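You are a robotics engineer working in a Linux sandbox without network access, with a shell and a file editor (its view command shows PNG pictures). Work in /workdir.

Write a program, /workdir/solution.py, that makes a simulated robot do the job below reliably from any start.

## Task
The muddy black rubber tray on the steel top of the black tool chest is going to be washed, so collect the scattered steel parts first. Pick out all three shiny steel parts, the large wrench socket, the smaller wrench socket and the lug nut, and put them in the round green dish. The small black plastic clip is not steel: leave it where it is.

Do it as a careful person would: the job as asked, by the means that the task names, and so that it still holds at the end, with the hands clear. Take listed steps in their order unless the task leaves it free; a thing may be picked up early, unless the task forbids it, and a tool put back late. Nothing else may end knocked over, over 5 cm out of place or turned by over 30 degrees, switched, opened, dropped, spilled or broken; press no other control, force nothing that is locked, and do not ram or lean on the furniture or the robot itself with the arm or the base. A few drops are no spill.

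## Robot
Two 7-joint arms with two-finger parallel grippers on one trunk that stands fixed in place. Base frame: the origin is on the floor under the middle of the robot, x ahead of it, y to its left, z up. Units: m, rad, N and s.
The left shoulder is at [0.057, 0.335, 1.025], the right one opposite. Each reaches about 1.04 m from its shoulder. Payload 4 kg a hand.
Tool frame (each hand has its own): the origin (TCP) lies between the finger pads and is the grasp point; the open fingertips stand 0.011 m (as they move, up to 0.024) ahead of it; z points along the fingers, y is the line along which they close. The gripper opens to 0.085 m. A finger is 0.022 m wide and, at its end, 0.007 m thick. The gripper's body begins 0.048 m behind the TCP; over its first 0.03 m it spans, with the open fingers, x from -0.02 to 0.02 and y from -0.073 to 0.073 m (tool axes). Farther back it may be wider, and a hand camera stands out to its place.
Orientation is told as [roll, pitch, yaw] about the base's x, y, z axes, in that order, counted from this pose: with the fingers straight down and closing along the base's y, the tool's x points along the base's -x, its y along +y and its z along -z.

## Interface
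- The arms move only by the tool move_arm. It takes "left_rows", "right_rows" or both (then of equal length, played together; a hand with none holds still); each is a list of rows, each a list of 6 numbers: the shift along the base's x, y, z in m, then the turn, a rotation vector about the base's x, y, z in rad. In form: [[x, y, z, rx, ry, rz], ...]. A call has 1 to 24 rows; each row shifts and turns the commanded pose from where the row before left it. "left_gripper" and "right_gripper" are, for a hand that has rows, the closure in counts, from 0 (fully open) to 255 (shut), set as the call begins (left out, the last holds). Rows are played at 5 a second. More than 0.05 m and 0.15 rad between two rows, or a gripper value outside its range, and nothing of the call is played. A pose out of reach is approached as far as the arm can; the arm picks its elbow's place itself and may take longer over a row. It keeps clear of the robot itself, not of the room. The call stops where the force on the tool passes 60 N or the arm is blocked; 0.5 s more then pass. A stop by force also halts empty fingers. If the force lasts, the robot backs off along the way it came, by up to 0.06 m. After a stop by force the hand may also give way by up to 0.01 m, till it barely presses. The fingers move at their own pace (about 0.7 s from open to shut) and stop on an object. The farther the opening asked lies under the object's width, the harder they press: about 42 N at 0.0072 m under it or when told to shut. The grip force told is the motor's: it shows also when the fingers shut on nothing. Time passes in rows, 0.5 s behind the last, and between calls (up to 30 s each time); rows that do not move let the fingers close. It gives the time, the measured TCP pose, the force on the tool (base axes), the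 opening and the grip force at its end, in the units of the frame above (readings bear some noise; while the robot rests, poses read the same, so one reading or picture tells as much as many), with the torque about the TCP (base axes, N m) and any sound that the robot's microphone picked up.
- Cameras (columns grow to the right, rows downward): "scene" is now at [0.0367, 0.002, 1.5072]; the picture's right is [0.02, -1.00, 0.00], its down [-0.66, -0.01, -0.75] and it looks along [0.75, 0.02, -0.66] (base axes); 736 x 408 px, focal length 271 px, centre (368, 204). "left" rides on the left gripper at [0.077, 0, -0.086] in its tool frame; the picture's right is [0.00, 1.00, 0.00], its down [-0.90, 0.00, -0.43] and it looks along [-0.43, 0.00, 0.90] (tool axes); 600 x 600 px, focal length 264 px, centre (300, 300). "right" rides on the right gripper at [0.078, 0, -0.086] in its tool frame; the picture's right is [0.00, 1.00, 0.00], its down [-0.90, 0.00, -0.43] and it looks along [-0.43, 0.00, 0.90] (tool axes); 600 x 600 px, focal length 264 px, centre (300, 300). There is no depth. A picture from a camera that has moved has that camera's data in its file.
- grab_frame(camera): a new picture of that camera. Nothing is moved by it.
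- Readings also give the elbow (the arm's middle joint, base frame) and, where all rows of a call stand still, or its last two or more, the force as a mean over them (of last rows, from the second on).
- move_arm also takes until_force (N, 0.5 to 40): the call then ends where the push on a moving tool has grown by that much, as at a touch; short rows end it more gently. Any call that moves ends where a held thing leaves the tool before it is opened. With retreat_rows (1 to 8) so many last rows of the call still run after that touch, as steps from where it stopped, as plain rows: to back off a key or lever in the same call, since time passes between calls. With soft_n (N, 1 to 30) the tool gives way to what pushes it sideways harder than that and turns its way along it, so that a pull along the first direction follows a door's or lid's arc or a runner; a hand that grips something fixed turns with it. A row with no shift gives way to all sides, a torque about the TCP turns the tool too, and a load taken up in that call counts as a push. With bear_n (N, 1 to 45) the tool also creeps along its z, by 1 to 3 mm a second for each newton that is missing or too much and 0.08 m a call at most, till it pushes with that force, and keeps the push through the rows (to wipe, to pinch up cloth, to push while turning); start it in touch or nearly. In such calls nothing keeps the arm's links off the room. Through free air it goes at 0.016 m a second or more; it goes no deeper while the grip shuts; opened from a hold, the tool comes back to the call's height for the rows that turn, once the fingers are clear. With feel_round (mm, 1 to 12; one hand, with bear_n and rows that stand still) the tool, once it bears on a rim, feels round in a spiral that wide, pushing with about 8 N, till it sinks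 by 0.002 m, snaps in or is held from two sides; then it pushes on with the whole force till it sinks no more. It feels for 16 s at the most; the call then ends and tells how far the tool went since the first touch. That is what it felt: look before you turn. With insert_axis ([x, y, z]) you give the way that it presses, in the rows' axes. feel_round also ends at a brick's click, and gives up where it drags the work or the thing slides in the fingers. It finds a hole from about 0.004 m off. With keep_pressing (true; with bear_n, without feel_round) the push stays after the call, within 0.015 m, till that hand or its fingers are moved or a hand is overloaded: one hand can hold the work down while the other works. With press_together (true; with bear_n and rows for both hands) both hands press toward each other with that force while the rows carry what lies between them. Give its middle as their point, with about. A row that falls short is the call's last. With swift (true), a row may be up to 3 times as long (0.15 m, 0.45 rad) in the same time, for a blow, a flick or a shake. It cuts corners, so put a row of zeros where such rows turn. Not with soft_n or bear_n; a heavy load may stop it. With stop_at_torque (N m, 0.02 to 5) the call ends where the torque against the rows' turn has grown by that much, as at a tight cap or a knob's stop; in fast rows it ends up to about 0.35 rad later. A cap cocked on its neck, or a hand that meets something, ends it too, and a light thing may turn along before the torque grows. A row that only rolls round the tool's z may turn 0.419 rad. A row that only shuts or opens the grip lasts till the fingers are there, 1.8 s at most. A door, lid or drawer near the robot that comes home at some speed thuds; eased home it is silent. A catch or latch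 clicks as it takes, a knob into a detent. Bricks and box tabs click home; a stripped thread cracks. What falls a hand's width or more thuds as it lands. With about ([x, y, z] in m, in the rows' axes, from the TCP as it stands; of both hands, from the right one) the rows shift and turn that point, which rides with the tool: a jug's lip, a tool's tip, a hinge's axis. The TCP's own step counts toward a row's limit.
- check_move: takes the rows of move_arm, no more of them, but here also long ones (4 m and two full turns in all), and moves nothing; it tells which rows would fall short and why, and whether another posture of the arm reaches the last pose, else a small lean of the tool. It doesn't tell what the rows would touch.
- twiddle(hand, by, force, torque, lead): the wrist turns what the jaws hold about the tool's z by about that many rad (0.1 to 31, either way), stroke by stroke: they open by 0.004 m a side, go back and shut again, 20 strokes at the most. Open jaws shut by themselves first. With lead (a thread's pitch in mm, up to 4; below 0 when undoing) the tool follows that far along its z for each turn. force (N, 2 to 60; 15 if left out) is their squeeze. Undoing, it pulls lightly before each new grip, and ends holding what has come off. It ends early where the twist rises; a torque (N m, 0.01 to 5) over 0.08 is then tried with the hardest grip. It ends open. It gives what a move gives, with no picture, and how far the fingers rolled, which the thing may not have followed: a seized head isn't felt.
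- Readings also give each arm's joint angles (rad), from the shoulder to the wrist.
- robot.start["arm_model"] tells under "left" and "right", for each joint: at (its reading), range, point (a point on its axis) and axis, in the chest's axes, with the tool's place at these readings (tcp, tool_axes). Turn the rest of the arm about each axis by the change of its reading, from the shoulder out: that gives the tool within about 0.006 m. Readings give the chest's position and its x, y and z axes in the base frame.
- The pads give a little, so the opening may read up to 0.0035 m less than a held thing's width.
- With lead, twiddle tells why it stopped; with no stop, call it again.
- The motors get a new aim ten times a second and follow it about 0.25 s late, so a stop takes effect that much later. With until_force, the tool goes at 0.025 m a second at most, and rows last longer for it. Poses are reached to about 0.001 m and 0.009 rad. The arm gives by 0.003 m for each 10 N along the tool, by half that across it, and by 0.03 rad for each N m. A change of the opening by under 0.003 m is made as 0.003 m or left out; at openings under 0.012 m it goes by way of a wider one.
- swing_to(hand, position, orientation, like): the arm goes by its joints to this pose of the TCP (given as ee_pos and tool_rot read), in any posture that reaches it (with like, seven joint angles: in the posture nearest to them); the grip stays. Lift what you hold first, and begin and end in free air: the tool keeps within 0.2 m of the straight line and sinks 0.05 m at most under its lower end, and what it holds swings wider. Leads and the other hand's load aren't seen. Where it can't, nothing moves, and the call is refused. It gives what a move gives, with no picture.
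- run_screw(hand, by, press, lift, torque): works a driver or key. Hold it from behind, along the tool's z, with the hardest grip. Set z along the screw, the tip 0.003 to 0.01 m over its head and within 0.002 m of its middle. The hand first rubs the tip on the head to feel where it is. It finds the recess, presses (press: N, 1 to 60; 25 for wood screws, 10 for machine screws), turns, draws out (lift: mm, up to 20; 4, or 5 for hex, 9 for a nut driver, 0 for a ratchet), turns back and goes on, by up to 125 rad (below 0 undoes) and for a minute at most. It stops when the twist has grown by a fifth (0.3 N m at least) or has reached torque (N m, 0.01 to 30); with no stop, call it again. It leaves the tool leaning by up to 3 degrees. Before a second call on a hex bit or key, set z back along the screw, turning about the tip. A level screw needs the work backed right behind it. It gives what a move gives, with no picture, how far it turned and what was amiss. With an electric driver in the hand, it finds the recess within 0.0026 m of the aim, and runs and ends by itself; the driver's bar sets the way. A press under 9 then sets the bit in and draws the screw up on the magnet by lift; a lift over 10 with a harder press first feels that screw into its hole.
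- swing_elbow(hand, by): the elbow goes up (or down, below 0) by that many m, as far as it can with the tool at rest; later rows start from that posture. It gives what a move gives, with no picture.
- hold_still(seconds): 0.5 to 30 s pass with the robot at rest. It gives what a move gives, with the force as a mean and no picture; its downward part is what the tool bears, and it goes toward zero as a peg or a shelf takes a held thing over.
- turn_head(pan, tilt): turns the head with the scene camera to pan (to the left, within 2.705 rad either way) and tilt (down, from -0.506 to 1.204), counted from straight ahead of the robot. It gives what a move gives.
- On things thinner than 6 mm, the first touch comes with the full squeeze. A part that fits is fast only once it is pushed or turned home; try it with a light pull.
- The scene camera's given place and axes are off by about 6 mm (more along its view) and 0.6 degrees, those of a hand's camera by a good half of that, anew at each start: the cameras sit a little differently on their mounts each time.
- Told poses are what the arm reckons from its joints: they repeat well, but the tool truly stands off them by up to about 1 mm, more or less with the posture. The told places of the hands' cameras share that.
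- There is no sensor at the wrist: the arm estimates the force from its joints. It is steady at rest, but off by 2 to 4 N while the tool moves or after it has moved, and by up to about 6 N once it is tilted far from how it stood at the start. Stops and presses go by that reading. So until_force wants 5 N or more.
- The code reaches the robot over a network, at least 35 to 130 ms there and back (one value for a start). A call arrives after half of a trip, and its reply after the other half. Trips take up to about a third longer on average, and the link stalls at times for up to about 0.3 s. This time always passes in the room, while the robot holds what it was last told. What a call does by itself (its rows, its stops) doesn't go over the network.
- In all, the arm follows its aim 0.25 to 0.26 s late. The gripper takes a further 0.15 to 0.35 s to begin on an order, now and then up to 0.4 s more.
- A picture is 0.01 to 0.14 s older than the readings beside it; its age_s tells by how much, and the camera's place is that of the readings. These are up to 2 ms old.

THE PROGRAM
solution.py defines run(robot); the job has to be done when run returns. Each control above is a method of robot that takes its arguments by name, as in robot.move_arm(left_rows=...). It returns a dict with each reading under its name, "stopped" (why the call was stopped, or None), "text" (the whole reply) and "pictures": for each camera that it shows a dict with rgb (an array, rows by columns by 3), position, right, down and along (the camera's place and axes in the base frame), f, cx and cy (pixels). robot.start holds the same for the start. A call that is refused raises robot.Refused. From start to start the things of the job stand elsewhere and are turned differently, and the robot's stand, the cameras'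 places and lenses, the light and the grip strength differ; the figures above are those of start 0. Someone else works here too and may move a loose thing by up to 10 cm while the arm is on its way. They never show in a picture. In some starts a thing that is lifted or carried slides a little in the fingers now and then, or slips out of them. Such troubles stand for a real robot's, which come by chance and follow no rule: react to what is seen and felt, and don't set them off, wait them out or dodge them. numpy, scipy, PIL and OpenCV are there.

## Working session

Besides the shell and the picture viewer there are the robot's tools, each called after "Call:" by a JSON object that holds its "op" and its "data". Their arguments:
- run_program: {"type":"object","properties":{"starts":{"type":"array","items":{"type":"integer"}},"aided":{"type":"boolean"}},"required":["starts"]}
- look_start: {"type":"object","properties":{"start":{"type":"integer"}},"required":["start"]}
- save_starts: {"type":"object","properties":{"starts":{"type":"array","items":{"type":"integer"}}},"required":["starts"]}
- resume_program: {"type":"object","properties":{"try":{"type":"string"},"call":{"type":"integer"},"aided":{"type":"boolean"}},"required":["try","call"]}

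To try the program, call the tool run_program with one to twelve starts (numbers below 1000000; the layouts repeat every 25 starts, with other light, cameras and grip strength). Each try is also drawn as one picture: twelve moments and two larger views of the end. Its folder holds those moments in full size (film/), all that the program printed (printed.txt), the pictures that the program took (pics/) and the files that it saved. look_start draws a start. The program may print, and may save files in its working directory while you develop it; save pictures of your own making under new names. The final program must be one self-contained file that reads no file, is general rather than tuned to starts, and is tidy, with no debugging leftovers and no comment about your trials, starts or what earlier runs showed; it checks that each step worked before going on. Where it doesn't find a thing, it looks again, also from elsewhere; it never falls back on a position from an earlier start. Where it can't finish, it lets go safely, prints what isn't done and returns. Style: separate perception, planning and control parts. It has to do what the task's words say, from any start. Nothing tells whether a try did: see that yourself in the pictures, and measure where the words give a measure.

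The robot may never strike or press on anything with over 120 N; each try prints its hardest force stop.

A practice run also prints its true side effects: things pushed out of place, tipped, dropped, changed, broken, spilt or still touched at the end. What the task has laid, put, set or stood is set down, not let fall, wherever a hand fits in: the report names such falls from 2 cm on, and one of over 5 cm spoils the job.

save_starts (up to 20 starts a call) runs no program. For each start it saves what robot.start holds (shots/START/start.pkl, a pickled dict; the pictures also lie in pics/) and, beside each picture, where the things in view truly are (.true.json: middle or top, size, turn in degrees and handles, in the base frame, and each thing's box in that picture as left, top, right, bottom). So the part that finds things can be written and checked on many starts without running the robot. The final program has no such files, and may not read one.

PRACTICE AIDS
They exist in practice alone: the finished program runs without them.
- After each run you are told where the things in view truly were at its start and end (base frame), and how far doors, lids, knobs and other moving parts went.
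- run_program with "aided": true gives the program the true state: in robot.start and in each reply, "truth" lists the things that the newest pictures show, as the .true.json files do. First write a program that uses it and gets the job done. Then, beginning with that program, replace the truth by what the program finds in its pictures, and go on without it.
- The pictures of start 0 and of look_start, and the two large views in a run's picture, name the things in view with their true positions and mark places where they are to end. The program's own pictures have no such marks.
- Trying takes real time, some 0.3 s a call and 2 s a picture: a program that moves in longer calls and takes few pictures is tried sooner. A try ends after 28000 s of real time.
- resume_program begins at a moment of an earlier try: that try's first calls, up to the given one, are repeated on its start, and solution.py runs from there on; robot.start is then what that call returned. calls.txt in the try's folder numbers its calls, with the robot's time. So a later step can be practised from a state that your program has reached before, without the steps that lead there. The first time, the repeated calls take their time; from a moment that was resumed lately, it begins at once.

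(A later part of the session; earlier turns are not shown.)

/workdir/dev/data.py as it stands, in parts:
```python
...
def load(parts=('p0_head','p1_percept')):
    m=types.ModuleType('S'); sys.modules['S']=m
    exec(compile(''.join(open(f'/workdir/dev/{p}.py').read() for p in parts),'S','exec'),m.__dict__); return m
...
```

```bash
cd /workdir; ls; ls dev runs; cat dev/p0_head.py; cat dev/p1_percept.py
```

```text
a.png
b.png
dev
m0.png
m1.png
pics
runs
shots
solution.py
start0
dev:
aided.py
cal.py
cal2.py
common.py
crops.py
data.py
kin.py
mont.py
p0_head.py
p1_percept.py
scatter.py
show.py
t1.py
z.py

runs:
002_start0
003_start0
004_start0
004_start1
004_start2
004_start3
005_start10
005_start11
005_start3
005_start4
005_start5
005_start6
005_start7
005_start8
005_start9
006_start25
006_start27
006_start28
006_start29
006_start30
006_start31
006_start32
006_start34
006_start35
006_start36
"""Collect the steel parts from the muddy tray and set them down in the green dish.

Three parts: perception (pictures -> places), planning (places -> poses) and control (poses -> moves).
Units are metres and radians, in the robot's base frame unless a name says otherwise.
"""
from dataclasses import dataclass, field, replace

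import cv2
import numpy as np
from scipy.ndimage import map_coordinates
from scipy.optimize import minimize
from scipy.spatial.transform import Rotation


# ======================================================================================
# The things of the job and the hand
# ======================================================================================

@dataclass(frozen=True)
class Kind:
    """A steel part: its width across, its length along its axis and its bore's radius (0: none)."""
    name: str
    width: float
    length: float
    bore: float


LARGE_SOCKET = Kind("large socket", 0.0365, 0.040, 0.0132)
SMALL_SOCKET = Kind("smaller socket", 0.0265, 0.037, 0.0094)
LUG_NUT = Kind("lug nut", 0.019, 0.032, 0.0)
KINDS = (LARGE_SOCKET, SMALL_SOCKET, LUG_NUT)

CHEST_HEIGHT = 1.016                    # first guess only; the height is measured
WORK_AREA = ((0.30, -0.70), (1.10, 0.70))
TRAY_HALF = np.array([0.200, 0.130])
TRAY_CORNER, TRAY_WALL = 0.030, 0.016
TRAY_FLOOR, TRAY_RIM = 0.007, 0.028     # above the chest top
DISH_RADIUS, DISH_FLOOR_RADIUS = 0.0645, 0.055
DISH_FLOOR, DISH_RIM = 0.004, 0.031     # above the chest top
CLIP_RADIUS, CLIP_HEIGHT = 0.011, 0.019

MAX_OPENING = 0.085
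PAD_HALF, PAD_LENGTH = 0.011, 0.0375
TOOL_AT_ZERO = np.diag([-1.0, 1.0, -1.0])


def unit(angle):
    return np.array([np.cos(angle), np.sin(angle)])


def turn(angle):
    return np.column_stack([unit(angle), unit(angle + np.pi / 2)])


def tip_lead(opening):
    """How far the fingertips stand ahead of the TCP; they swing forward as they close."""
    return 0.024 - 0.013 * (opening / MAX_OPENING) ** 2.5


@dataclass
class Part:
    """A steel part as it was seen. yaw is the axis of a lying part, or a flat's normal of a standing nut."""
    kind: Kind
    xy: np.ndarray
    lying: bool = False
    yaw: float = 0.0
    score: float = 0.0

    @property
    def height(self):
        return self.kind.width if self.lying else self.kind.length

    @property
    def radius(self):
        return np.hypot(self.kind.width, self.kind.length) / 2.2 if self.lying else self.kind.width / 2 + 0.001


@dataclass
class Bench:
    """What is known of the chest top and of the things on it."""
    top: float = CHEST_HEIGHT
    tray_xy: np.ndarray = None
    tray_yaw: float = 0.0
    dish_xy: np.ndarray = None
    clip_xy: np.ndarray = None
    parts: dict = field(default_factory=dict)
    bystanders: list = field(default_factory=list)

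    def tray_depth(self, xy):
        """How far points lie inside the tray's outline (below 0: outside)."""
        beyond = np.abs((xy - self.tray_xy) @ turn(self.tray_yaw)) - (TRAY_HALF - TRAY_CORNER)
        return TRAY_CORNER - np.linalg.norm(np.maximum(beyond, 0), axis=-1) - np.minimum(beyond.max(-1), 0)

    def dish_depth(self, xy):
        """How far points lie inside the dish's rim (below 0: outside)."""
        return DISH_RADIUS - np.linalg.norm(xy - self.dish_xy, axis=-1)

    def floor(self, xy):
        """The height at which a thing rests at these points."""
        return self.top + np.where(self.tray_depth(xy) > 0, TRAY_FLOOR, np.where(self.dish_depth(xy) > 0, DISH_FLOOR, 0))

    def in_dish(self, part):
        return self.dish_depth(part.xy) > 0.008


# ======================================================================================
# Perception
# ======================================================================================

class Grid:
    """A patch of the chest top in square cells; columns run along x, rows along y."""

    def __init__(self, low, high, cell=0.001):
        self.cell = cell
        self.xy = np.stack(np.meshgrid(np.arange(low[0], high[0], cell), np.arange(low[1], high[1], cell)), -1)

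    @classmethod
    def around(cls, centre, reach, cell=0.001):
        return cls(np.asarray(centre) - reach, np.asarray(centre) + reach, cell)

    def peak(self, score):
        """The best cell of a score map: its index, its place and its value."""
        index = np.unravel_index(np.argmax(score), score.shape)
        return index, self.xy[index].copy(), float(score[index])


class View:
    """One picture with its camera; a hand's view also knows which pixels its own gripper hides."""

    def __init__(self, picture, mount_error=(0, 0, 0), tool=None, opening=MAX_OPENING):
        self.rgb = np.asarray(picture["rgb"], np.float32)[..., :3]
        self.axes = np.array([picture["right"], picture["down"], picture["along"]], float)
        self.position = np.asarray(picture["position"], float) + np.asarray(mount_error) @ self.axes
        self.focal = float(picture["f"])
        self.centre = np.array([picture["cx"], picture["cy"]]) - 0.5
        self.tool = tool
        self.free = np.ones(self.rgb.shape[:2], np.uint8)
        if tool is not None:
            self._mask_gripper(opening)

    def project(self, points):
        seen = (points - self.position) @ self.axes.T
        return self.centre + self.focal * seen[..., :2] / np.maximum(seen[..., 2:], 1e-3)

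    def _mask_gripper(self, opening):
        position, axes = self.tool
        inner, tip = opening / 2, tip_lead(opening)
        heel = tip - PAD_LENGTH
        sections = [
            [(PAD_HALF, inner, inner + 0.009, tip), (PAD_HALF, inner, inner + 0.020, heel)],
            [(0.020, inner, inner + 0.020, heel), (0.020, 0.007, 0.030, -0.070)],
            [(0.014, inner + 0.010, inner + 0.030, heel), (0.014, 0.030, 0.080, -0.055)],
            [(0.020, 0.0, 0.020, -0.047), (0.030, 0.0, 0.050, -0.065), (0.0, 0.0, 0.050, -0.095)]]
        for side in (-1, 1):
            for body in sections:
                corners = [(x, side * y, z) for half, y0, y1, z in body for x in (-half, half) for y in (y0, y1)]
                pixels = self.project(position + np.array(corners) @ axes.T)
                cv2.fillConvexPoly(self.free, cv2.convexHull(np.int32(np.round(pixels))), 0)
        self.free = cv2.erode(self.free, np.ones((7, 7), np.uint8))

    def from_above(self, grid, height, masked=True):
        """The picture laid on the grid at a height (one, or one for each cell), and which cells it shows."""
        points = np.dstack([grid.xy, np.broadcast_to(height, grid.xy.shape[:2])])
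        pixels = self.project(points).astype(np.float32)
        pixels_per_cell = grid.cell * self.focal / (self.position[2] - np.mean(height))
        source = cv2.GaussianBlur(self.rgb, (0, 0), max(0.3, 0.35 * pixels_per_cell))
        image = cv2.remap(source, pixels, None, cv2.INTER_LINEAR, borderMode=cv2.BORDER_REPLICATE)
        free = self.free if masked else np.ones_like(self.free)
        return image, cv2.remap(free, pixels, None, cv2.INTER_NEAREST).astype(np.float32)


def blur(image, sigma):
    return cv2.GaussianBlur(np.float32(image), (0, 0), sigma)


def gradient(image, sigma):
    smooth = blur(image, sigma)
    return cv2.Sobel(smooth, cv2.CV_32F, 1, 0) / 8, cv2.Sobel(smooth, cv2.CV_32F, 0, 1) / 8


def sharp_edges(image, shown):
    """Three maps: the strength (0 to 1) of crisp edges, and that times cos and sin of their doubled direction.

    Mud and the blurred reflections in the steel top have soft edges, which count for little.
    """
    level = np.log(image + 25)
    gx, gy = gradient(level, 0.7)
    wide_x, wide_y = gradient(level, 2.5)
    power = (gx * gx + gy * gy).mean(-1) + 1e-9
    crisp = np.maximum(np.sqrt(power) - np.sqrt((wide_x ** 2 + wide_y ** 2).mean(-1)), 0) ** 2
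    strength = shown * crisp / (crisp + 0.016 ** 2)
    return np.dstack([strength, strength * (gx * gx - gy * gy).mean(-1) / power,
                      strength * (2 * gx * gy).mean(-1) / power])


def colour_ratios(image):
    """Brownness, greenness and blueness of each pixel, free of its brightness."""
    red, green, blue = np.moveaxis(np.log(image + 10), -1, 0)
    return np.minimum(red - blue, 2.5 * (green - blue)), green - np.maximum(red, blue), blue - np.maximum(red, green)


def ramp(value, low, high):
    return np.float32(np.clip((value - low) / (high - low), 0, 1))


# ---- outlines and their matching -----------------------------------------------------

def circle_outline(radius, count=72):
    """Points on an outline and the directions of its normals there."""
    normals = np.linspace(0, 2 * np.pi, count, endpoint=False)
    return radius * unit(normals).T, normals


def polygon_outline(corners, closed=True):
    corners = np.asarray(corners, float)
    points, normals = [], []
    for start, end in list(zip(corners, np.roll(corners, -1, 0)))[:None if closed else -1]:
        count = int(np.linalg.norm(end - start) / 0.001) + 1
        points.extend(start + np.outer((np.arange(count) + 0.5) / count, end - start))
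        normals.extend([np.arctan2(start[0] - end[0], end[1] - start[1])] * count)
    return np.array(points), np.array(normals)


def top_outlines(kind, yaw):
    """The edges on the top of a standing part, each with its weight."""
    if kind.bore:
        return [(circle_outline(kind.width / 2), 0.7), (circle_outline(kind.bore), 0.3)]
    corners = kind.width / np.sqrt(3) * unit(yaw + np.pi / 6 + np.arange(6) * np.pi / 3).T
    return [(polygon_outline(corners), 1.0)]


def outline_kernel(outlines, cell):
    """A filter that gives the weighted mean, along the outlines, of the edges that follow them."""
    half = int(max(np.abs(points).max() for (points, _), _ in outlines) / cell) + 3
    kernel = np.zeros((2 * half + 1, 2 * half + 1, 3), np.float32)
    for (points, normals), weight in outlines:
        value = weight / len(points) * np.column_stack([0 * normals, np.cos(2 * normals), np.sin(2 * normals)])
        base = np.floor(points / cell).astype(int)
        for step in ((0, 0), (0, 1), (1, 0), (1, 1)):
            share = np.prod(1 - np.abs(points / cell - base - step), axis=1)
            column, row = (base + step + half).T
            np.add.at(kernel, (row, column), value * share[:, None])
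    return kernel


def correlate(maps, kernel):
    return sum(cv2.filter2D(maps[..., k], -1, kernel[..., k], borderType=cv2.BORDER_CONSTANT)
               for k in range(kernel.shape[-1]) if kernel[..., k].any())


def shown_share(shown, radius, cell):
    size = 2 * int(radius / cell) + 1
    return cv2.boxFilter(shown, -1, (size, size), borderType=cv2.BORDER_CONSTANT)


def agree(scores, shown):
    """Joins the views' score maps, so that only what lies at the supposed height in two or more scores well."""
    if len(scores) == 1:
        return scores[0] * shown[0]
    total = sum(np.sqrt(np.maximum(0.5 * (score + cv2.dilate(score, np.ones((3, 3)))), 0)) * seen
                for score, seen in zip(scores, shown))
    return (total / np.maximum(np.sum(shown, 0), 2)) ** 2


def best_turn(grid, maps, yaws, allowed):
    index, xy, score = grid.peak(blur(np.max(maps, 0), 0.7) * allowed)
    return xy, float(yaws[np.argmax([turned[index] for turned in maps])]), score


# ---- the hand camera's mount ---------------------------------------------------------

def pad_strip_outline():
    """Points and tangents (tool frame) round the light strips on the open pads' sides."""
    points, tangents = [], []
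    for side in (-1, 1):
        corners = [(0.0442, -0.0265), (0.0442, 0.0085), (0.0497, 0.0085), (0.0497, -0.0265)][::side]
        corners = np.array([(PAD_HALF, side * y, z) for y, z in corners])
        for start, end in zip(corners, np.roll(corners, -1, 0)):
            for share in np.linspace(0.1, 0.9, 6 if start[2] == end[2] else 12):
                points.append(start + share * (end - start))
                tangents.append(end - start)
    return np.array(points), np.array(tangents)


def find_mount_error(views):
    """How far a hand's camera truly sits off its told place (its own axes), from where it sees the open pads."""
    points, tangents = pad_strip_outline()
    position, axes = views[0].tool
    seen = (position + points @ axes.T - views[0].position) @ views[0].axes.T
    ahead = seen + 1e-3 * tangents @ axes.T @ views[0].axes.T
    along = ahead[:, :2] / ahead[:, 2:] - seen[:, :2] / seen[:, 2:]
    along /= np.linalg.norm(along, axis=1, keepdims=True)
    against_room = points[:, 2] > points[:, 2].max() - 1e-6
    level = np.mean([np.log(view.rgb.mean(-1) + 10) for view in views], 0)

    def match(slopes, errors):
        moved = seen - errors[:, None]
        column, row = np.moveaxis(views[0].centre + views[0].focal * moved[..., :2] / moved[..., 2:], -1, 0)
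        gx, gy = (map_coordinates(slope, [row, column], order=1) for slope in slopes)
        step = gy * along[:, 0] - gx * along[:, 1]
        step = np.where(against_room, np.abs(step), step)
        return (np.sign(step) * np.sqrt(np.abs(step) + 0.003)).mean(1)

    sideways, depths = np.arange(-0.012, 0.0121, 0.001), np.arange(-0.024, 0.0241, 0.002)
    errors = np.stack(np.meshgrid(sideways, sideways, depths), -1).reshape(-1, 3)
    rough = errors[np.argmax(match(gradient(level, 2.0), errors))]
    slopes = gradient(level, 0.8)
    simplex = 1e3 * rough + np.vstack([np.zeros(3), 0.7 * np.eye(3)])
    fit = minimize(lambda mm: -match(slopes, mm[None] / 1e3)[0], simplex[0], method="Nelder-Mead",
                   options={"initial_simplex": simplex, "xatol": 0.02})
    return fit.x / 1e3 if -fit.fun > 0.2 else np.zeros(3)


# ---- tray and dish -------------------------------------------------------------------

def largest_patch(grid, mask, least_area):
    count, labels, stats, _ = cv2.connectedComponentsWithStats(np.uint8(mask))
    if count < 2 or stats[1:, cv2.CC_STAT_AREA].max() * grid.cell ** 2 < least_area:
        return None
    return grid.xy[labels == 1 + np.argmax(stats[1:, cv2.CC_STAT_AREA])]


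def balanced_top(view, grid, height):
    """The chest top from above with the colour cast taken out; most of it is grey."""
    image, shown = view.from_above(grid, height)
    level = np.log(image[shown > 0] + 10)
    cast = np.median(level - level.mean(-1, keepdims=True), 0)
    return (image + 10) / np.exp(cast) - 10, shown


def spot_tray(view, top):
    """The rough middle and direction of the tray from its mud, or None."""
    grid = Grid(*WORK_AREA, 0.004)
    image, shown = balanced_top(view, grid, top + TRAY_FLOOR)
    mud = blur(colour_ratios(image)[0] * shown > 0.22, 4) > 0.45
    patch = largest_patch(grid, mud, 0.012)
    if patch is None:
        return None
    long_axis = np.linalg.eigh(np.cov(patch.T))[1][:, 1]
    return patch.mean(0), float(np.arctan2(long_axis[1], long_axis[0]))


def spot_dish(view, top):
    """The rough middle of the dish from its colour, or None."""
    grid = Grid(*WORK_AREA, 0.004)
    image, shown = balanced_top(view, grid, top + 0.7 * DISH_RIM)
    green = blur(ramp(colour_ratios(image)[1], 0.2, 0.45) * shown, 2) > 0.5
    patch = largest_patch(grid, green, 0.003)
    return None if patch is None else patch.mean(0)


def measure_top(views, bench):
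    """The height of the chest top, from the level at which the views agree on the mud's pattern, or None."""
    grid = Grid.around(bench.tray_xy, 0.2, 0.002)
    muddy = bench.tray_depth(grid.xy) > 0.04
    heights = bench.top + np.arange(-0.04, 0.0401, 0.002)
    fits = []
    for height in heights:
        laid = [view.from_above(grid, height + TRAY_FLOOR) for view in views]
        brown = [colour_ratios(image)[0] for image, _ in laid]
        pattern = [np.clip(blur(b, 1) - blur(b, 5), -0.06, 0.06) * (shown * muddy) for b, (_, shown) in zip(brown, laid)]
        fits.append(np.mean([(a * b).sum() / (1e-9 + np.sqrt((a * a * (b != 0)).sum() * (b * b * (a != 0)).sum()))
                             for i, a in enumerate(pattern) for b in pattern[:i]]))
    best = int(np.argmax(fits))
    if fits[best] < 0.5 or best in (0, len(fits) - 1):
        return None
    before, peak, after = fits[best - 1:best + 2]
    return float(heights[best] + 0.001 * (before - after) / (before - 2 * peak + after))


def find_tray(views, bench):
    """The tray's middle and direction from the outer edge of its rim, near where it was thought to be, or None."""
    grid = Grid.around(bench.tray_xy, 0.3, 0.002)
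    laid = [view.from_above(grid, bench.top + TRAY_RIM - 0.003) for view in views]
    edges = sum(sharp_edges(*each) for each in laid) / np.maximum(sum(shown for _, shown in laid), 1)[..., None]
    angles = np.linspace(0, 2 * np.pi, 32, endpoint=False) + np.pi / 32
    corners = np.sign(unit(angles).T) * (TRAY_HALF - TRAY_CORNER) + TRAY_CORNER * unit(angles).T
    yaws = bench.tray_yaw + np.radians(np.arange(-15, 15.1, 1.0))
    maps = [correlate(edges, outline_kernel([(polygon_outline(corners @ turn(yaw).T), 1.0)], grid.cell)) for yaw in yaws]
    xy, yaw, score = best_turn(grid, maps, yaws, np.linalg.norm(grid.xy - bench.tray_xy, axis=-1) < 0.07)
    return (xy, yaw) if score > 0.15 else None


def find_dish(view, bench):
    """The dish's middle from its rim, with green inside, near where it was thought to be, or None."""
    grid = Grid.around(bench.dish_xy, 0.2)
    image, shown = view.from_above(grid, bench.top + DISH_RIM)
    green = ramp(colour_ratios(image)[1], 0.1, 0.35) * shown
    lined = cv2.dilate(green, np.ones((7, 7), np.uint8))[..., None] * sharp_edges(image, shown)
    rim = correlate(lined, outline_kernel([(circle_outline(DISH_RADIUS, 360), 1.0)], grid.cell))
    offsets = np.linalg.norm(Grid.around((0, 0), 0.0705).xy + 0.0005, axis=-1)
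    inside = np.float32((offsets < DISH_RADIUS - 0.001) & (offsets > DISH_RADIUS - 0.009))
    _, xy, score = grid.peak(blur(rim * cv2.filter2D(green, -1, inside / inside.sum()), 0.7))
    return xy if score > 0.08 else None


# ---- the small things ----------------------------------------------------------------

def match_standing(kind, views, grid, floor, allowed, masked=True):
    """The best match of a standing part's top among the allowed cells."""
    laid = [view.from_above(grid, floor + kind.length, masked) for view in views]
    edges = [sharp_edges(*each) for each in laid]
    shown = [shown_share(seen, 0.4 * kind.width, grid.cell) > 0.85 for _, seen in laid]
    yaws = [0.0] if kind.bore else np.radians(np.arange(0, 60, 7.5))
    kernels = [outline_kernel(top_outlines(kind, yaw), grid.cell) for yaw in yaws]
    maps = [agree([correlate(each, kernel) for each in edges], shown) for kernel in kernels]
    xy, yaw, score = best_turn(grid, maps, yaws, allowed)
    return Part(kind, xy, False, yaw, score)


def lying_kernel(kind, yaw, cell):
    """A filter for a lying part: lengthwise streaks, two ends, a socket's blue band, and calm all round."""
    reach = (int((np.hypot(kind.length, kind.width) / 2 + 0.008) / cell) + 0.5) * cell
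    along, across = np.moveaxis((Grid.around((0, 0), reach, cell).xy + cell / 2) @ turn(yaw), -1, 0)
    outside = np.maximum(np.abs(along) - kind.length / 2, np.abs(across) - kind.width / 2)

    def mean_over(region):
        return np.float32(region) / np.sum(region)

    streaks = mean_over((np.abs(along) < kind.length / 2 - 0.002) & (outside < 0.001))
    ends = mean_over(np.exp(-((np.abs(along) - kind.length / 2) / 0.0018) ** 2) * (np.abs(across) < 0.4 * kind.width))
    body, around = mean_over(outside < 0), mean_over((outside > 0.003) & (outside < 0.008))
    band = mean_over((np.abs(along + kind.length / 2 - 0.009) < 0.002) & (np.abs(across) < 0.45 * kind.width))
    crosswise = 0.35 * ends - 0.5 * streaks
    blue = 0.35 * band - 0.5 * around if kind.bore else -3.0 * body
    return np.float32(np.dstack([0.35 * (body - around) - 0.2 * around, crosswise * np.cos(2 * yaw),
                                 crosswise * np.sin(2 * yaw), blue]))


def match_lying(kind, views, grid, floor, allowed, masked=True):
    """The best match of a part that lies on its side among the allowed cells."""
    laid = [view.from_above(grid, floor + 0.65 * kind.width, masked) for view in views]
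    cues = [np.dstack([sharp_edges(image, seen), seen * ramp(colour_ratios(image)[2], 0.15, 0.4)]) for image, seen in laid]
    shown = [shown_share(seen, 0.45 * kind.length, grid.cell) > 0.85 for _, seen in laid]
    yaws = np.radians(np.arange(0, 360 if kind.bore else 180, 10))
    kernels = [lying_kernel(kind, yaw, grid.cell) for yaw in yaws]
    maps = [agree([correlate(each, kernel) for each in cues], shown) for kernel in kernels]
    xy, yaw, score = best_turn(grid, maps, yaws, allowed)
    return Part(kind, xy, True, yaw, score)


def find_clip(views, bench):
    """The clip's place from the rim of its flat foot, which is darker than its surroundings, or None."""
    grid = Grid.around(bench.tray_xy, 0.24)
    laid = [view.from_above(grid, bench.top + TRAY_FLOOR + 0.002) for view in views]
    kernel = outline_kernel([(circle_outline(CLIP_RADIUS), 1.0)], grid.cell)
    scores = []
    for image, seen in laid:
        level = np.log(image.mean(-1) + 25)
        dark = ramp(blur(level, 14) - blur(level, 4), -0.05, 0.1)
        scores.append(dark * correlate(sharp_edges(image, seen), kernel))
    shown = [shown_share(seen, CLIP_RADIUS, grid.cell) > 0.85 for _, seen in laid]
    allowed = bench.tray_depth(grid.xy) > TRAY_WALL
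    for part in bench.parts.values():
        allowed &= np.linalg.norm(grid.xy - part.xy, axis=-1) > part.radius + 0.005
    _, xy, score = grid.peak(blur(agree(scores, shown), 0.7) * allowed)
    return xy, score
```

```bash
cd /workdir; cat dev/common.py; cat dev/aided.py; cat dev/data.py; cat dev/t1.py
```

```text
import numpy as np, pickle
from scipy.spatial.transform import Rotation as Rot
HOME=np.diag([-1.,1,-1])
SH={'right':np.array([0.06,-0.335]),'left':np.array([0.06,0.335])}
def frame(az,tilt):
    z=np.array([np.sin(tilt)*np.cos(az),np.sin(tilt)*np.sin(az),-np.cos(tilt)])
    x=np.array([np.cos(tilt)*np.cos(az),np.cos(tilt)*np.sin(az),np.sin(tilt)])
    return np.c_[x,np.cross(z,x),z]
def azim(hand,p):
    d=np.array(p[:2])-SH[hand]; return np.arctan2(d[1],d[0])
class H:
    def __init__(s,robot): s.robot=robot; s.r=robot.start; s.log=[]; s.truth=robot.start.get('truth')
    def pose(s,hand):
        return np.array(s.r[hand+'_ee_pos']), Rot.from_euler('xyz',s.r[hand+'_tool_rot']).as_matrix()@HOME
    def show(s,hand,tag=''):
        r=s.r
        if r['stopped'] or 'reach' in r['text'] or 'ound' in r['text']: print(tag,'t',r['time'],r[hand+'_ee_pos'],r[hand+'_tool_rot'],'F',r[hand+'_contact_force'],'w',r[hand+'_gripper_width'],r[hand+'_grip_force'],(r['stopped'] or '')[:70],[l for l in r['text'].split('\n') if 'reach' in l or 'sound' in l or 'heard' in l])
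    def goto(s,hand,p,R=None,grip=None,step=0.04,**kw):
        cur,R0=s.pose(hand)
        if R is None: R=R0
        d=np.array(p)-cur; w=Rot.from_matrix(R@R0.T).as_rotvec()
        n=int(min(24,max(1,np.ceil(np.linalg.norm(d)/step),np.ceil(np.linalg.norm(w)/0.14))))
        kw[hand+'_rows']=[list(d/n)+list(w/n)]*n
        if grip is not None: kw[hand+'_gripper']=grip
        s.r=s.robot.move_arm(**kw); s.show(hand,'goto'); return s.r
    def swing(s,hand,p,R,like):
        s.r=s.robot.swing_to(hand=hand,position=list(map(float,p)),orientation=list(map(float,Rot.from_matrix(R@HOME).as_euler('xyz'))),like=like); s.show(hand,'swing')
    def snap(s,cam,tag=''):
        r=s.robot.grab_frame(camera=cam)
        s.log.append(dict(cam=cam,pic=r['pictures'][cam],truth=r.get('truth'),tag=tag,pose=None if cam=='scene' else s.pose(cam),width=None if cam=='scene' else s.r[cam+'_gripper_width']))
        return r
    def save(s): pickle.dump(s.log,open('log.pkl','wb'))
    def thing(s,name,k=0,truth=None):
        l=sorted([t for t in (truth or s.truth) if t['name']==name],key=lambda t:-max(t['size'][:2])); return np.array(l[k]['centre'])
def run(robot):
    h=H(robot); rad=np.radians
    for c in ('left','right'): h.log.append(dict(cam=c,pic=robot.start['pictures'][c],truth=robot.start['truth'],tag='start',pose=h.pose(c),width=0.0853))
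    PARK={'right':([0.42,-0.55,1.25],frame(-0.5,rad(35))),'left':([0.42,0.55,1.25],frame(0.5,rad(35)))}
    for hand in PARK: h.swing(hand,*PARK[hand],[-0.5,0.2,0,1.2,0,1.2,0])
    h.r=robot.turn_head(pan=0.0,tilt=0.65)
    known={}
    def look(cam,tag):
        if cam!='scene': h.r=robot.hold_still(seconds=0.5)
        for t in h.snap(cam,tag)['truth']:
            n=t['name']
            if n=='socket': n='big' if max(t['size'])>0.039 else 'small'
            if n in('big','small','lug nut','detergent dish','trim clip'):
                if n in known and np.linalg.norm(np.array(t['centre'])-known[n]['centre'])>0.002: print('   ',tag,n,t['centre'],t['tilt'],t['foot_top_z'],'rel',np.round(h.pose(cam)[1].T@(np.array(t['centre'])-h.pose(cam)[0]),4) if cam!='scene' else '')
                known[n]=t
    look('scene','scene')
    P=lambda n:np.array(known[n]['centre'])
    def reach(hand,p,tilt):
        R=frame(azim(hand,p),tilt); w=np.array([p[0],p[1],1.11])-0.3095*R[:,2]
        return np.linalg.norm(w-[*SH[hand],1.025])<0.722
    def tilt_for(hand,*ps):
        for t in (35,40,45):
            if all(reach(hand,p,rad(t)) for p in ps): return rad(t)
    def over(hand,p,z,tilt,back=0,side=0,**kw):
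        az=azim(hand,p); u=np.array([np.cos(az),np.sin(az)]); v=np.array([-u[1],u[0]])
        return h.goto(hand,list(p[:2]-back*u+side*v)+[z],frame(az,tilt),**kw)
    mid=P('lug nut')-[0.05,0,0]
    for back,side in ((0.10,-0.06),(0.06,0.06)):
        az=azim('right',mid); u=np.array([np.cos(az),np.sin(az)]); v=np.array([-u[1],u[0]])
        h.goto('right',list(mid[:2]-back*u+side*v)+[1.17],frame(az,rad(40))); look('right','survey')
    def pick(hand,n,tilt):
        for k in range(4):
            p=P(n); over(hand,p,1.105,tilt,0.02,grip=0); look(hand,'hover '+n)
            if np.linalg.norm(P(n)-p)<0.004: break
        foot=known[n]['foot_top_z'][0]
        over(hand,p,1.10,tilt,0.012*np.sin(tilt))
        over(hand,p,foot+0.021+0.012*np.cos(tilt),tilt,0.012*np.sin(tilt),until_force=10,step=0.02); look(hand,'down '+n)
        h.goto(hand,h.pose(hand)[0],grip=255)
        h.goto(hand,h.pose(hand)[0]+[0,0,1.066-foot],step=0.015); look(hand,'lifted '+n)
        return h.r[hand+'_gripper_width']
    def held(hand): return h.r[hand+'_gripper_width']>0.012
    def place(hand,n,target,tilt,floor):
        z=h.pose(hand)[0][2]
        p=target(); over(hand,p,z,tilt,0.012*np.sin(tilt),step=0.025); look(hand,'carried '+n)
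        if not held(hand): return False
        p=target(); over(hand,p,z,tilt,0.012*np.sin(tilt),step=0.025)
        if not held(hand): return False
        over(hand,p,floor+0.021+0.012*np.cos(tilt)-0.004,tilt,0.012*np.sin(tilt),until_force=6,step=0.01)
        w=h.r[hand+'_gripper_width']
        h.goto(hand,h.pose(hand)[0],grip=int(255*(1-(w+0.012)/0.085)))
        h.goto(hand,h.pose(hand)[0]+[0,0,0.06],step=0.02)
        over(hand,p,1.11,tilt,0.04,grip=0); look(hand,'after '+n)
        return True
    slots={'small':(0.020,-0.021),'lug nut':(0.020,0.025),'big':(-0.022,0)}
    for n in ('small','lug nut','big'):
        def target():
            d=P('detergent dish'); az=azim('right',d); a,b=slots[n]
            return d+[a*np.cos(az)-b*np.sin(az),a*np.sin(az)+b*np.cos(az),0]
        for attempt in range(4):
            tilt=tilt_for('right',P(n),P('detergent dish'))
            if tilt is None:
                print('RELAY')
                h.goto('right',[0.5,-0.35,1.15],frame(0,rad(35)))
                pick('left',n,rad(40))
                if held('left'): place('left',n,lambda:mid+[0,-0.07,0],rad(40),1.023)
                h.goto('left',h.pose('left')[0]+[0,0,0.04],grip=0); h.goto('left',*PARK['left']); continue
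            pick('right',n,tilt)
            if held('right') and place('right',n,target,tilt,1.019): break
            print('LOST',n)
            h.goto('right',h.pose('right')[0]+[-0.03,0,0.06],grip=0); look('right','lost '+n)
    h.goto('right',*PARK['right']); look('scene','end')
    h.save()
import pickle,glob,numpy as np,sys,types
def load(parts=('p0_head','p1_percept')):
    m=types.ModuleType('S'); sys.modules['S']=m
    exec(compile(''.join(open(f'/workdir/dev/{p}.py').read() for p in parts),'S','exec'),m.__dict__); return m
def named(truth):
    out={}
    for t in truth or []:
        n=t['name']
        if n=='socket': n='big' if min(t['size'])>0.033 else 'small'
        out[n]=t
    return out
def runs(pat='runs/00[456]_*'):
    for d in sorted(glob.glob('/workdir/'+pat)):
        try: yield d.split('/')[-1],pickle.load(open(d+'/log.pkl','rb'))
        except FileNotFoundError: pass
def view(S,e,err=None):
    if e['cam']=='scene': return S.View(e['pic'])
    return S.View(e['pic'],(0,0,0) if err is None else err[e['cam']],e['pose'],e['width'])
def calib(S,L):
    err={}
    for h in ('left','right'):
        E=[e for e in L if e['cam']==h and e['width']>0.084][:4]
        err[h]=S.find_mount_error([view(S,e) for e in E])
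    return err
import sys; sys.path.insert(0,'dev')
from data import *
import time,cv2
S=load()
for name,L in runs():
    t0=time.time()
    err=calib(S,L)
    T={}
    for e in L:
        if e['tag'] in('start','scene','survey'): T.update(named(e['truth']))
    sc=view(S,[e for e in L if e['tag']=='scene'][0])
    b=S.Bench(); b.tray_xy,b.tray_yaw=S.spot_tray(sc,b.top); b.dish_xy=S.spot_dish(sc,b.top)
    tr=np.array(T['molded floor liner']['centre'][:2]); di=np.array(T['detergent dish']['centre'][:2])
    mm=lambda a:np.round(1e3*a).astype(int)
    s=f"{name} cal {mm(err['right'])} tray {mm(b.tray_xy-tr)} {np.degrees(b.tray_yaw)%180:.0f} dish {mm(b.dish_xy-di)}"
    V=[view(S,e,err) for e in L if e['tag']=='survey']
    top=S.measure_top(V,b); s+=f' top {top:.4f}'; b.top=top
    b.tray_xy,b.tray_yaw=S.find_tray(V,b); s+=f" tray {mm(b.tray_xy-tr)} {np.degrees(b.tray_yaw)%180:.0f} |"
    g=S.Grid.around(b.tray_xy,0.24); ok=b.tray_depth(g.xy)>0.015
    for k,n in zip(S.KINDS,('big','small','lug nut')):
        p=S.match_standing(k,V,g,b.floor(g.xy),ok); b.parts[k]=p
        ok=ok&(np.linalg.norm(g.xy-p.xy,axis=-1)>p.radius+0.005)
        p2=S.match_standing(k,V,g,b.floor(g.xy),ok)
        s+=f" {n} {mm(p.xy-T[n]['centre'][:2])} {p.score:.2f}/{p2.score:.2f}"
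    xy,sc=S.find_clip(V,b); s+=f" clip {mm(xy-T['trim clip']['centre'][:2])} {sc:.2f}"
    print(s,f'{time.time()-t0:.1f}s')
```

View /workdir/start0/pics/000_scene.png

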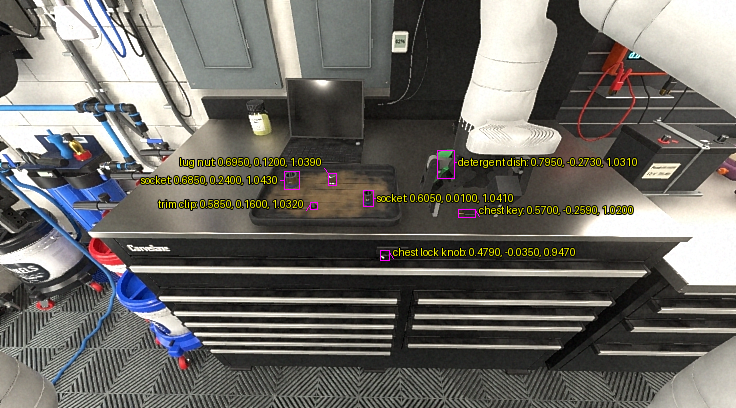

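```bash
cd /workdir; nproc; time python dev/t1.py 2>&1 | tail -24; cat dev/scatter.py; python - <<'E'
import pickle
L=pickle.load(open('runs/006_start25/log.pkl','rb'))
for t in L[2]['truth']: print(t)
print([(e['cam'],e['tag']) for e in L])
E
```

```text
2
004_start0 cal [ 0  5 -7] tray [-7  4] 96 dish [-10  14] top 1.0201 tray [-11  -4] 89 | big [-2 -3] 0.62/0.17 small [ 85 108] 0.28/0.22 lug nut [-114   36] 0.20/0.16 clip [ 126 -155] 0.13 3.1s
004_start1 cal [ 4 -2  3] tray [10 12] 94 dish [8 2] top 1.0192 tray [16 -6] 89 | big [-2 -4] 0.54/0.16 small [ 85 109] 0.29/0.22 lug nut [-114   37] 0.24/0.22 clip [ 183 -154] 0.16 2.9s
004_start2 cal [ 0 -3 -2] tray [ 7 -2] 94 dish [ 3 -7] top 1.0205 tray [17 -4] 90 | big [-3 -1] 0.68/0.15 small [ 84 110] 0.27/0.22 lug nut [74 12] 0.22/0.21 clip [-1  1] 0.62 3.0s
005_start10 cal [ 0 -1 -2] tray [-12  10] 94 dish [-15  14] top 1.0188 tray [18 -8] 90 | big [-1 -6] 0.63/0.18 small [ 87 106] 0.29/0.22 lug nut [-113   34] 0.21/0.20 clip [191 -73] 0.18 3.1s
005_start11 cal [0 0 0] tray [14  8] 95 dish [16 -5] top 1.0198 tray [18 -6] 90 | big [-1 -4] 0.59/0.15 small [ 86 110] 0.28/0.22 lug nut [-106   20] 0.19/0.18 clip [ 1 -1] 0.56 3.0s
005_start3 cal [2 1 9] tray [4 4] 94 dish [-1 -4] top 1.0198 tray [18 -8] 90 | big [-3 -5] 0.68/0.17 small [ 85 108] 0.30/0.16 lug nut [-114   34] 0.23/0.21 clip [ 184 -182] 0.16 2.8s
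005_start4 cal [ 0  0 -1] tray [13  4] 94 dish [15 -4] top 1.0194 tray [17 -4] 90 | big [-1 -2] 0.70/0.18 small [ 86 110] 0.29/0.22 lug nut [-113   38] 0.21/0.18 clip [190  47] 0.16 3.1s
005_start5 cal [-4 -1  4] tray [15  4] 98 dish [23 -3] top 1.0202 tray [19 -8] 90 | big [-1 -5] 0.55/0.15 small [ 88 108] 0.28/0.21 lug nut [ 77 -11] 0.20/0.20 clip [ 1 -3] 0.57 3.0s
005_start6 cal [ 1 -3  4] tray [-12   6] 94 dish [-14  14] top 1.0210 tray [18 -8] 90 | big [-2 -5] 0.58/0.15 small [ 85 108] 0.25/0.21 lug nut [ 73 -59] 0.21/0.21 clip [ 0 -3] 0.57 3.0s
005_start7 cal [ 0 -1 -6] tray [15  6] 96 dish [ 25 -11] top 1.0209 tray [15 -6] 89 | big [-3 -4] 0.59/0.15 small [ 84 108] 0.27/0.22 lug nut [-115   36] 0.21/0.18 clip [182 -40] 0.18 3.0s
005_start8 cal [-1 -2 -2] tray [-19  -1] 95 dish [-14  -8] top 1.0193 tray [ 1 -5] 90 | big [-1 -3] 0.57/0.16 small [ 88 110] 0.27/0.22 lug nut [ 52 159] 0.19/0.16 clip [ 1 -2] 0.65 3.0s
005_start9 cal [-4  5  8] tray [-6  7] 94 dish [-4  9] top 1.0191 tray [14 -7] 90 | big [-4 -4] 0.62/0.16 small [ 83 109] 0.27/0.21 lug nut [-116   37] 0.21/0.18 clip [185 -38] 0.17 3.1s
006_start25 cal [-4  0 -2] tray [-16  -3] 96 dish [-22  -1] top 1.0215 tray [ 4 -5] 90 | big [ 2 -3] 0.59/0.24 small [2 0] 0.62/0.31 lug nut [ 1 -1] 0.55/0.22 clip [ 4 -1] 0.55 3.8s
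006_start27 cal [-1  1  2] tray [-4  2] 93 dish [-11   0] top 1.0197 tray [ 6 -6] 90 | big [-4 -5] 0.56/0.24 small [-2  0] 0.67/0.26 lug nut [-4 -2] 0.56/0.18 clip [-2 -2] 0.64 3.8s
006_start28 cal [-4 -4  1] tray [ 9 11] 94 dish [0 0] top 1.0225 tray [ 7 -3] 90 | big [-2 -2] 0.55/0.22 small [1 3] 0.57/0.28 lug nut [-2  1] 0.59/0.24 clip [1 0] 0.57 4.0s
006_start29 cal [-2  1  1] tray [17  4] 94 dish [ 9 -6] top 1.0207 tray [ 7 -6] 90 | big [-4 -2] 0.48/0.19 small [-2  1] 0.52/0.27 lug nut [-4  0] 0.55/0.26 clip [-1 -1] 0.57 3.7s
006_start30 cal [ 0 -3  4] tray [4 3] 93 dish [-6  1] top 1.0212 tray [ 4 -3] 88 | big [-1 -2] 0.60/0.26 small [-1  2] 0.69/0.29 lug nut [-2  0] 0.56/0.22 clip [1 0] 0.57 3.6s
006_start31 cal [ 3  0 -3] tray [3 7] 95 dish [5 6] top 1.0213 tray [ 7 -7] 90 | big [-2 -6] 0.54/0.22 small [-1 -1] 0.57/0.28 lug nut [-2 -3] 0.57/0.20 clip [ 1 -3] 0.58 3.6s
006_start32 cal [-1 -2 -1] tray [-4  7] 94 dish [-8  7] top 1.0211 tray [ 6 -1] 91 | big [-4  1] 0.52/0.24 small [-1  4] 0.65/0.27 lug nut [-3  3] 0.57/0.22 clip [-1  2] 0.60 4.4s
006_start34 cal [1 0 7] tray [ 2 -1] 95 dish [ 4 -1] top 1.0205 tray [ 6 -7] 90 | big [-3 -5] 0.54/0.23 small [-1  0] 0.68/0.28 lug nut [-3 -2] 0.60/0.20 clip [ 0 -2] 0.59 4.0s
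006_start35 cal [-2  2  3] tray [ 2 12] 94 dish [-3 15] top 1.0210 tray [ 6 -4] 90 | big [-4 -3] 0.55/0.24 small [-2  1] 0.62/0.29 lug nut [-4  0] 0.55/0.19 clip [-1 -1] 0.55 4.1s
006_start36 cal [-4  2  1] tray [10  7] 94 dish [ 8 -3] top 1.0208 tray [ 4 -3] 91 | big [-6 -2] 0.50/0.23 small [-3  3] 0.60/0.27 lug nut [-5  2] 0.53/0.23 clip [-3  0] 0.55 4.2s
def run(robot):
    h=H(robot); rad=np.radians
    rng=np.random.default_rng(int(robot.start['pictures']['right']['rgb'][::7,::7].sum()))
    for c in ('left','right'): h.log.append(dict(cam=c,pic=robot.start['pictures'][c],truth=robot.start['truth'],tag='start',pose=h.pose(c),width=0.0853))
    PARK={'right':([0.42,-0.55,1.25],frame(-0.5,rad(35))),'left':([0.42,0.55,1.25],frame(0.5,rad(35)))}
    for hand in PARK: h.swing(hand,*PARK[hand],[-0.5,0.2,0,1.2,0,1.2,0])
    h.r=robot.turn_head(pan=0.0,tilt=0.65)
    known={}
    def look(cam,tag):
        if cam!='scene': h.r=robot.hold_still(seconds=0.5)
        for t in h.snap(cam,tag)['truth']:
            n=t['name']
            if n=='socket': n='big' if min(t['size'])>0.033 else 'small'
            known[n]=t
    look('scene','scene')
    P=lambda n:np.array(known[n]['centre'])
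    def reach(hand,p,tilt,z=1.11):
        R=frame(azim(hand,p),tilt); w=np.array([p[0],p[1],z])-0.3095*R[:,2]
        return np.linalg.norm(w-[*SH[hand],1.025])<0.722
    def tilt_for(hand,*ps,z=1.11):
        for t in (35,40,45,50,55):
            if all(reach(hand,p,rad(t),z) for p in ps): break
        return rad(t)
    def over(hand,p,z,tilt,back=0,side=0,**kw):
        az=azim(hand,p); u=np.array([np.cos(az),np.sin(az)]); v=np.array([-u[1],u[0]])
        q=p[:2]-back*u+side*v
        if tilt is None: tilt=tilt_for(hand,q,z=z)
        return h.goto(hand,list(q)+[z],frame(az,tilt),**kw)
    mid=P('lug nut')-[0.05,0,0]; dish=P('detergent dish')
    for back,side in ((0.17,-0.06),(0.12,0.08),(0.04,0.0)): over('right',mid,1.17,None,back,side); look('right','survey')
    gap=(mid+[0,-0.2,0]+dish)/2
    for back,side in ((0.17,-0.05),(0.12,0.05)): over('right',gap,1.17,None,back,side); look('right','gap')
    spots=[mid+[rng.uniform(-.07,.07),rng.uniform(-.16,-.1),0], mid+[rng.uniform(-.08,.08),rng.uniform(-.08,0),0],
           np.array([np.clip(dish[0]+rng.choice([-1,1])*0.13,mid[0]-0.05,0.78),mid[1]-0.28,0]),dish, np.array([mid[0]+rng.uniform(-.03,.08),mid[1]-0.27,0])]
    order=rng.permutation(5)
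    for n,k in zip(('small','lug nut','big'),order):
        t=tilt_for('right',P(n))
        for _ in range(3):
            p=P(n); over('right',p,1.105,t,0.02,grip=0); look('right','hover '+n)
            if np.linalg.norm(P(n)-p)<0.004: break
        t=tilt_for('right',P(n))
        over('right',p,1.10,t,0.012*np.sin(t)); over('right',p,1.023+0.021+0.012*np.cos(t),t,0.012*np.sin(t),step=0.02)
        h.goto('right',h.pose('right')[0],grip=255); h.goto('right',h.pose('right')[0]+[0,0,0.05])
        s=spots[k]; az=azim('right',s); t2=tilt_for('right',s)
        over('right',s,1.10,t2)
        if rng.random()<0.85:
            ax=az+rng.uniform(-0.7,0.7)
            R=Rot.from_rotvec(np.array([np.cos(ax),np.sin(ax),0])*rng.choice([-1,1])*rng.uniform(0.8,0.95)).as_matrix()@frame(az,t2)
            if R[2,2]>-0.35: R=Rot.from_rotvec(np.array([np.cos(az),np.sin(az),0])*0.85).as_matrix()@frame(az,t2)
            h.goto('right',[s[0],s[1],1.095],R); h.goto('right',[s[0],s[1],1.078])
        else: over('right',s,1.06,t2)
        h.goto('right',h.pose('right')[0],grip=90); h.goto('right',h.pose('right')[0]+[0,0,0.04]); over('right',s,1.15,None,0.08,-0.04,grip=0); look('right','find '+n)
        over('right',s,1.15,None,0.08,0.04); look('right','find '+n)
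        print(n,known[n])
    for n in ('small','lug nut','big'):
        p=P(n)
        if p[2]<1: continue
        for back,side,z in ((0.08,-0.04,1.15),(0.05,0.03,1.105),(0.01,-0.01,1.10)): over('right',p,z,None,back,side); look('right','near '+n)
    h.goto('right',*PARK['right']); look('scene','end')
    h.save()
{'name': 'socket', 'centre': [0.685, 0.24, 1.043], 'size': [0.037, 0.037, 0.04], 'yaw': -90.0, 'tilt': 0, 'foot_top_z': [1.023, 1.063]}
{'name': 'detergent dish', 'centre': [0.795, -0.273, 1.031], 'size': [0.136, 0.129, 0.031], 'yaw': 137.0, 'tilt': 0, 'foot_top_z': [1.016, 1.047]}
{'name': 'socket', 'centre': [0.605, 0.01, 1.041], 'size': [0.027, 0.027, 0.037], 'yaw': -90.0, 'tilt': 0, 'foot_top_z': [1.023, 1.06]}
{'name': 'lug nut', 'centre': [0.695, 0.12, 1.039], 'size': [0.022, 0.019, 0.032], 'yaw': -90.0, 'tilt': 0, 'foot_top_z': [1.023, 1.055]}
{'name': 'chest key', 'centre': [0.57, -0.259, 1.02], 'size': [0.008, 0.024, 0.043], 'yaw': -90.0, 'tilt': 90, 'foot_top_z': [1.016, 1.024]}
[('left', 'start'), ('right', 'start'), ('scene', 'scene'), ('right', 'survey'), ('right', 'survey'), ('right', 'survey'), ('right', 'gap'), ('right', 'gap'), ('right', 'hover small'), ('right', 'find small'), ('right', 'find small'), ('right', 'hover lug nut'), ('right', 'find lug nut'), ('right', 'find lug nut'), ('right', 'hover big'), ('right', 'find big'), ('right', 'find big'), ('right', 'near small'), ('right', 'near small'), ('right', 'near small'), ('right', 'near lug nut'), ('right', 'near lug nut'), ('right', 'near lug nut'), ('right', 'near big'), ('right', 'near big'), ('right', 'near big'), ('scene', 'end')]
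real	1m16.047s
user	1m13.507s
sys	0m1.692s
```

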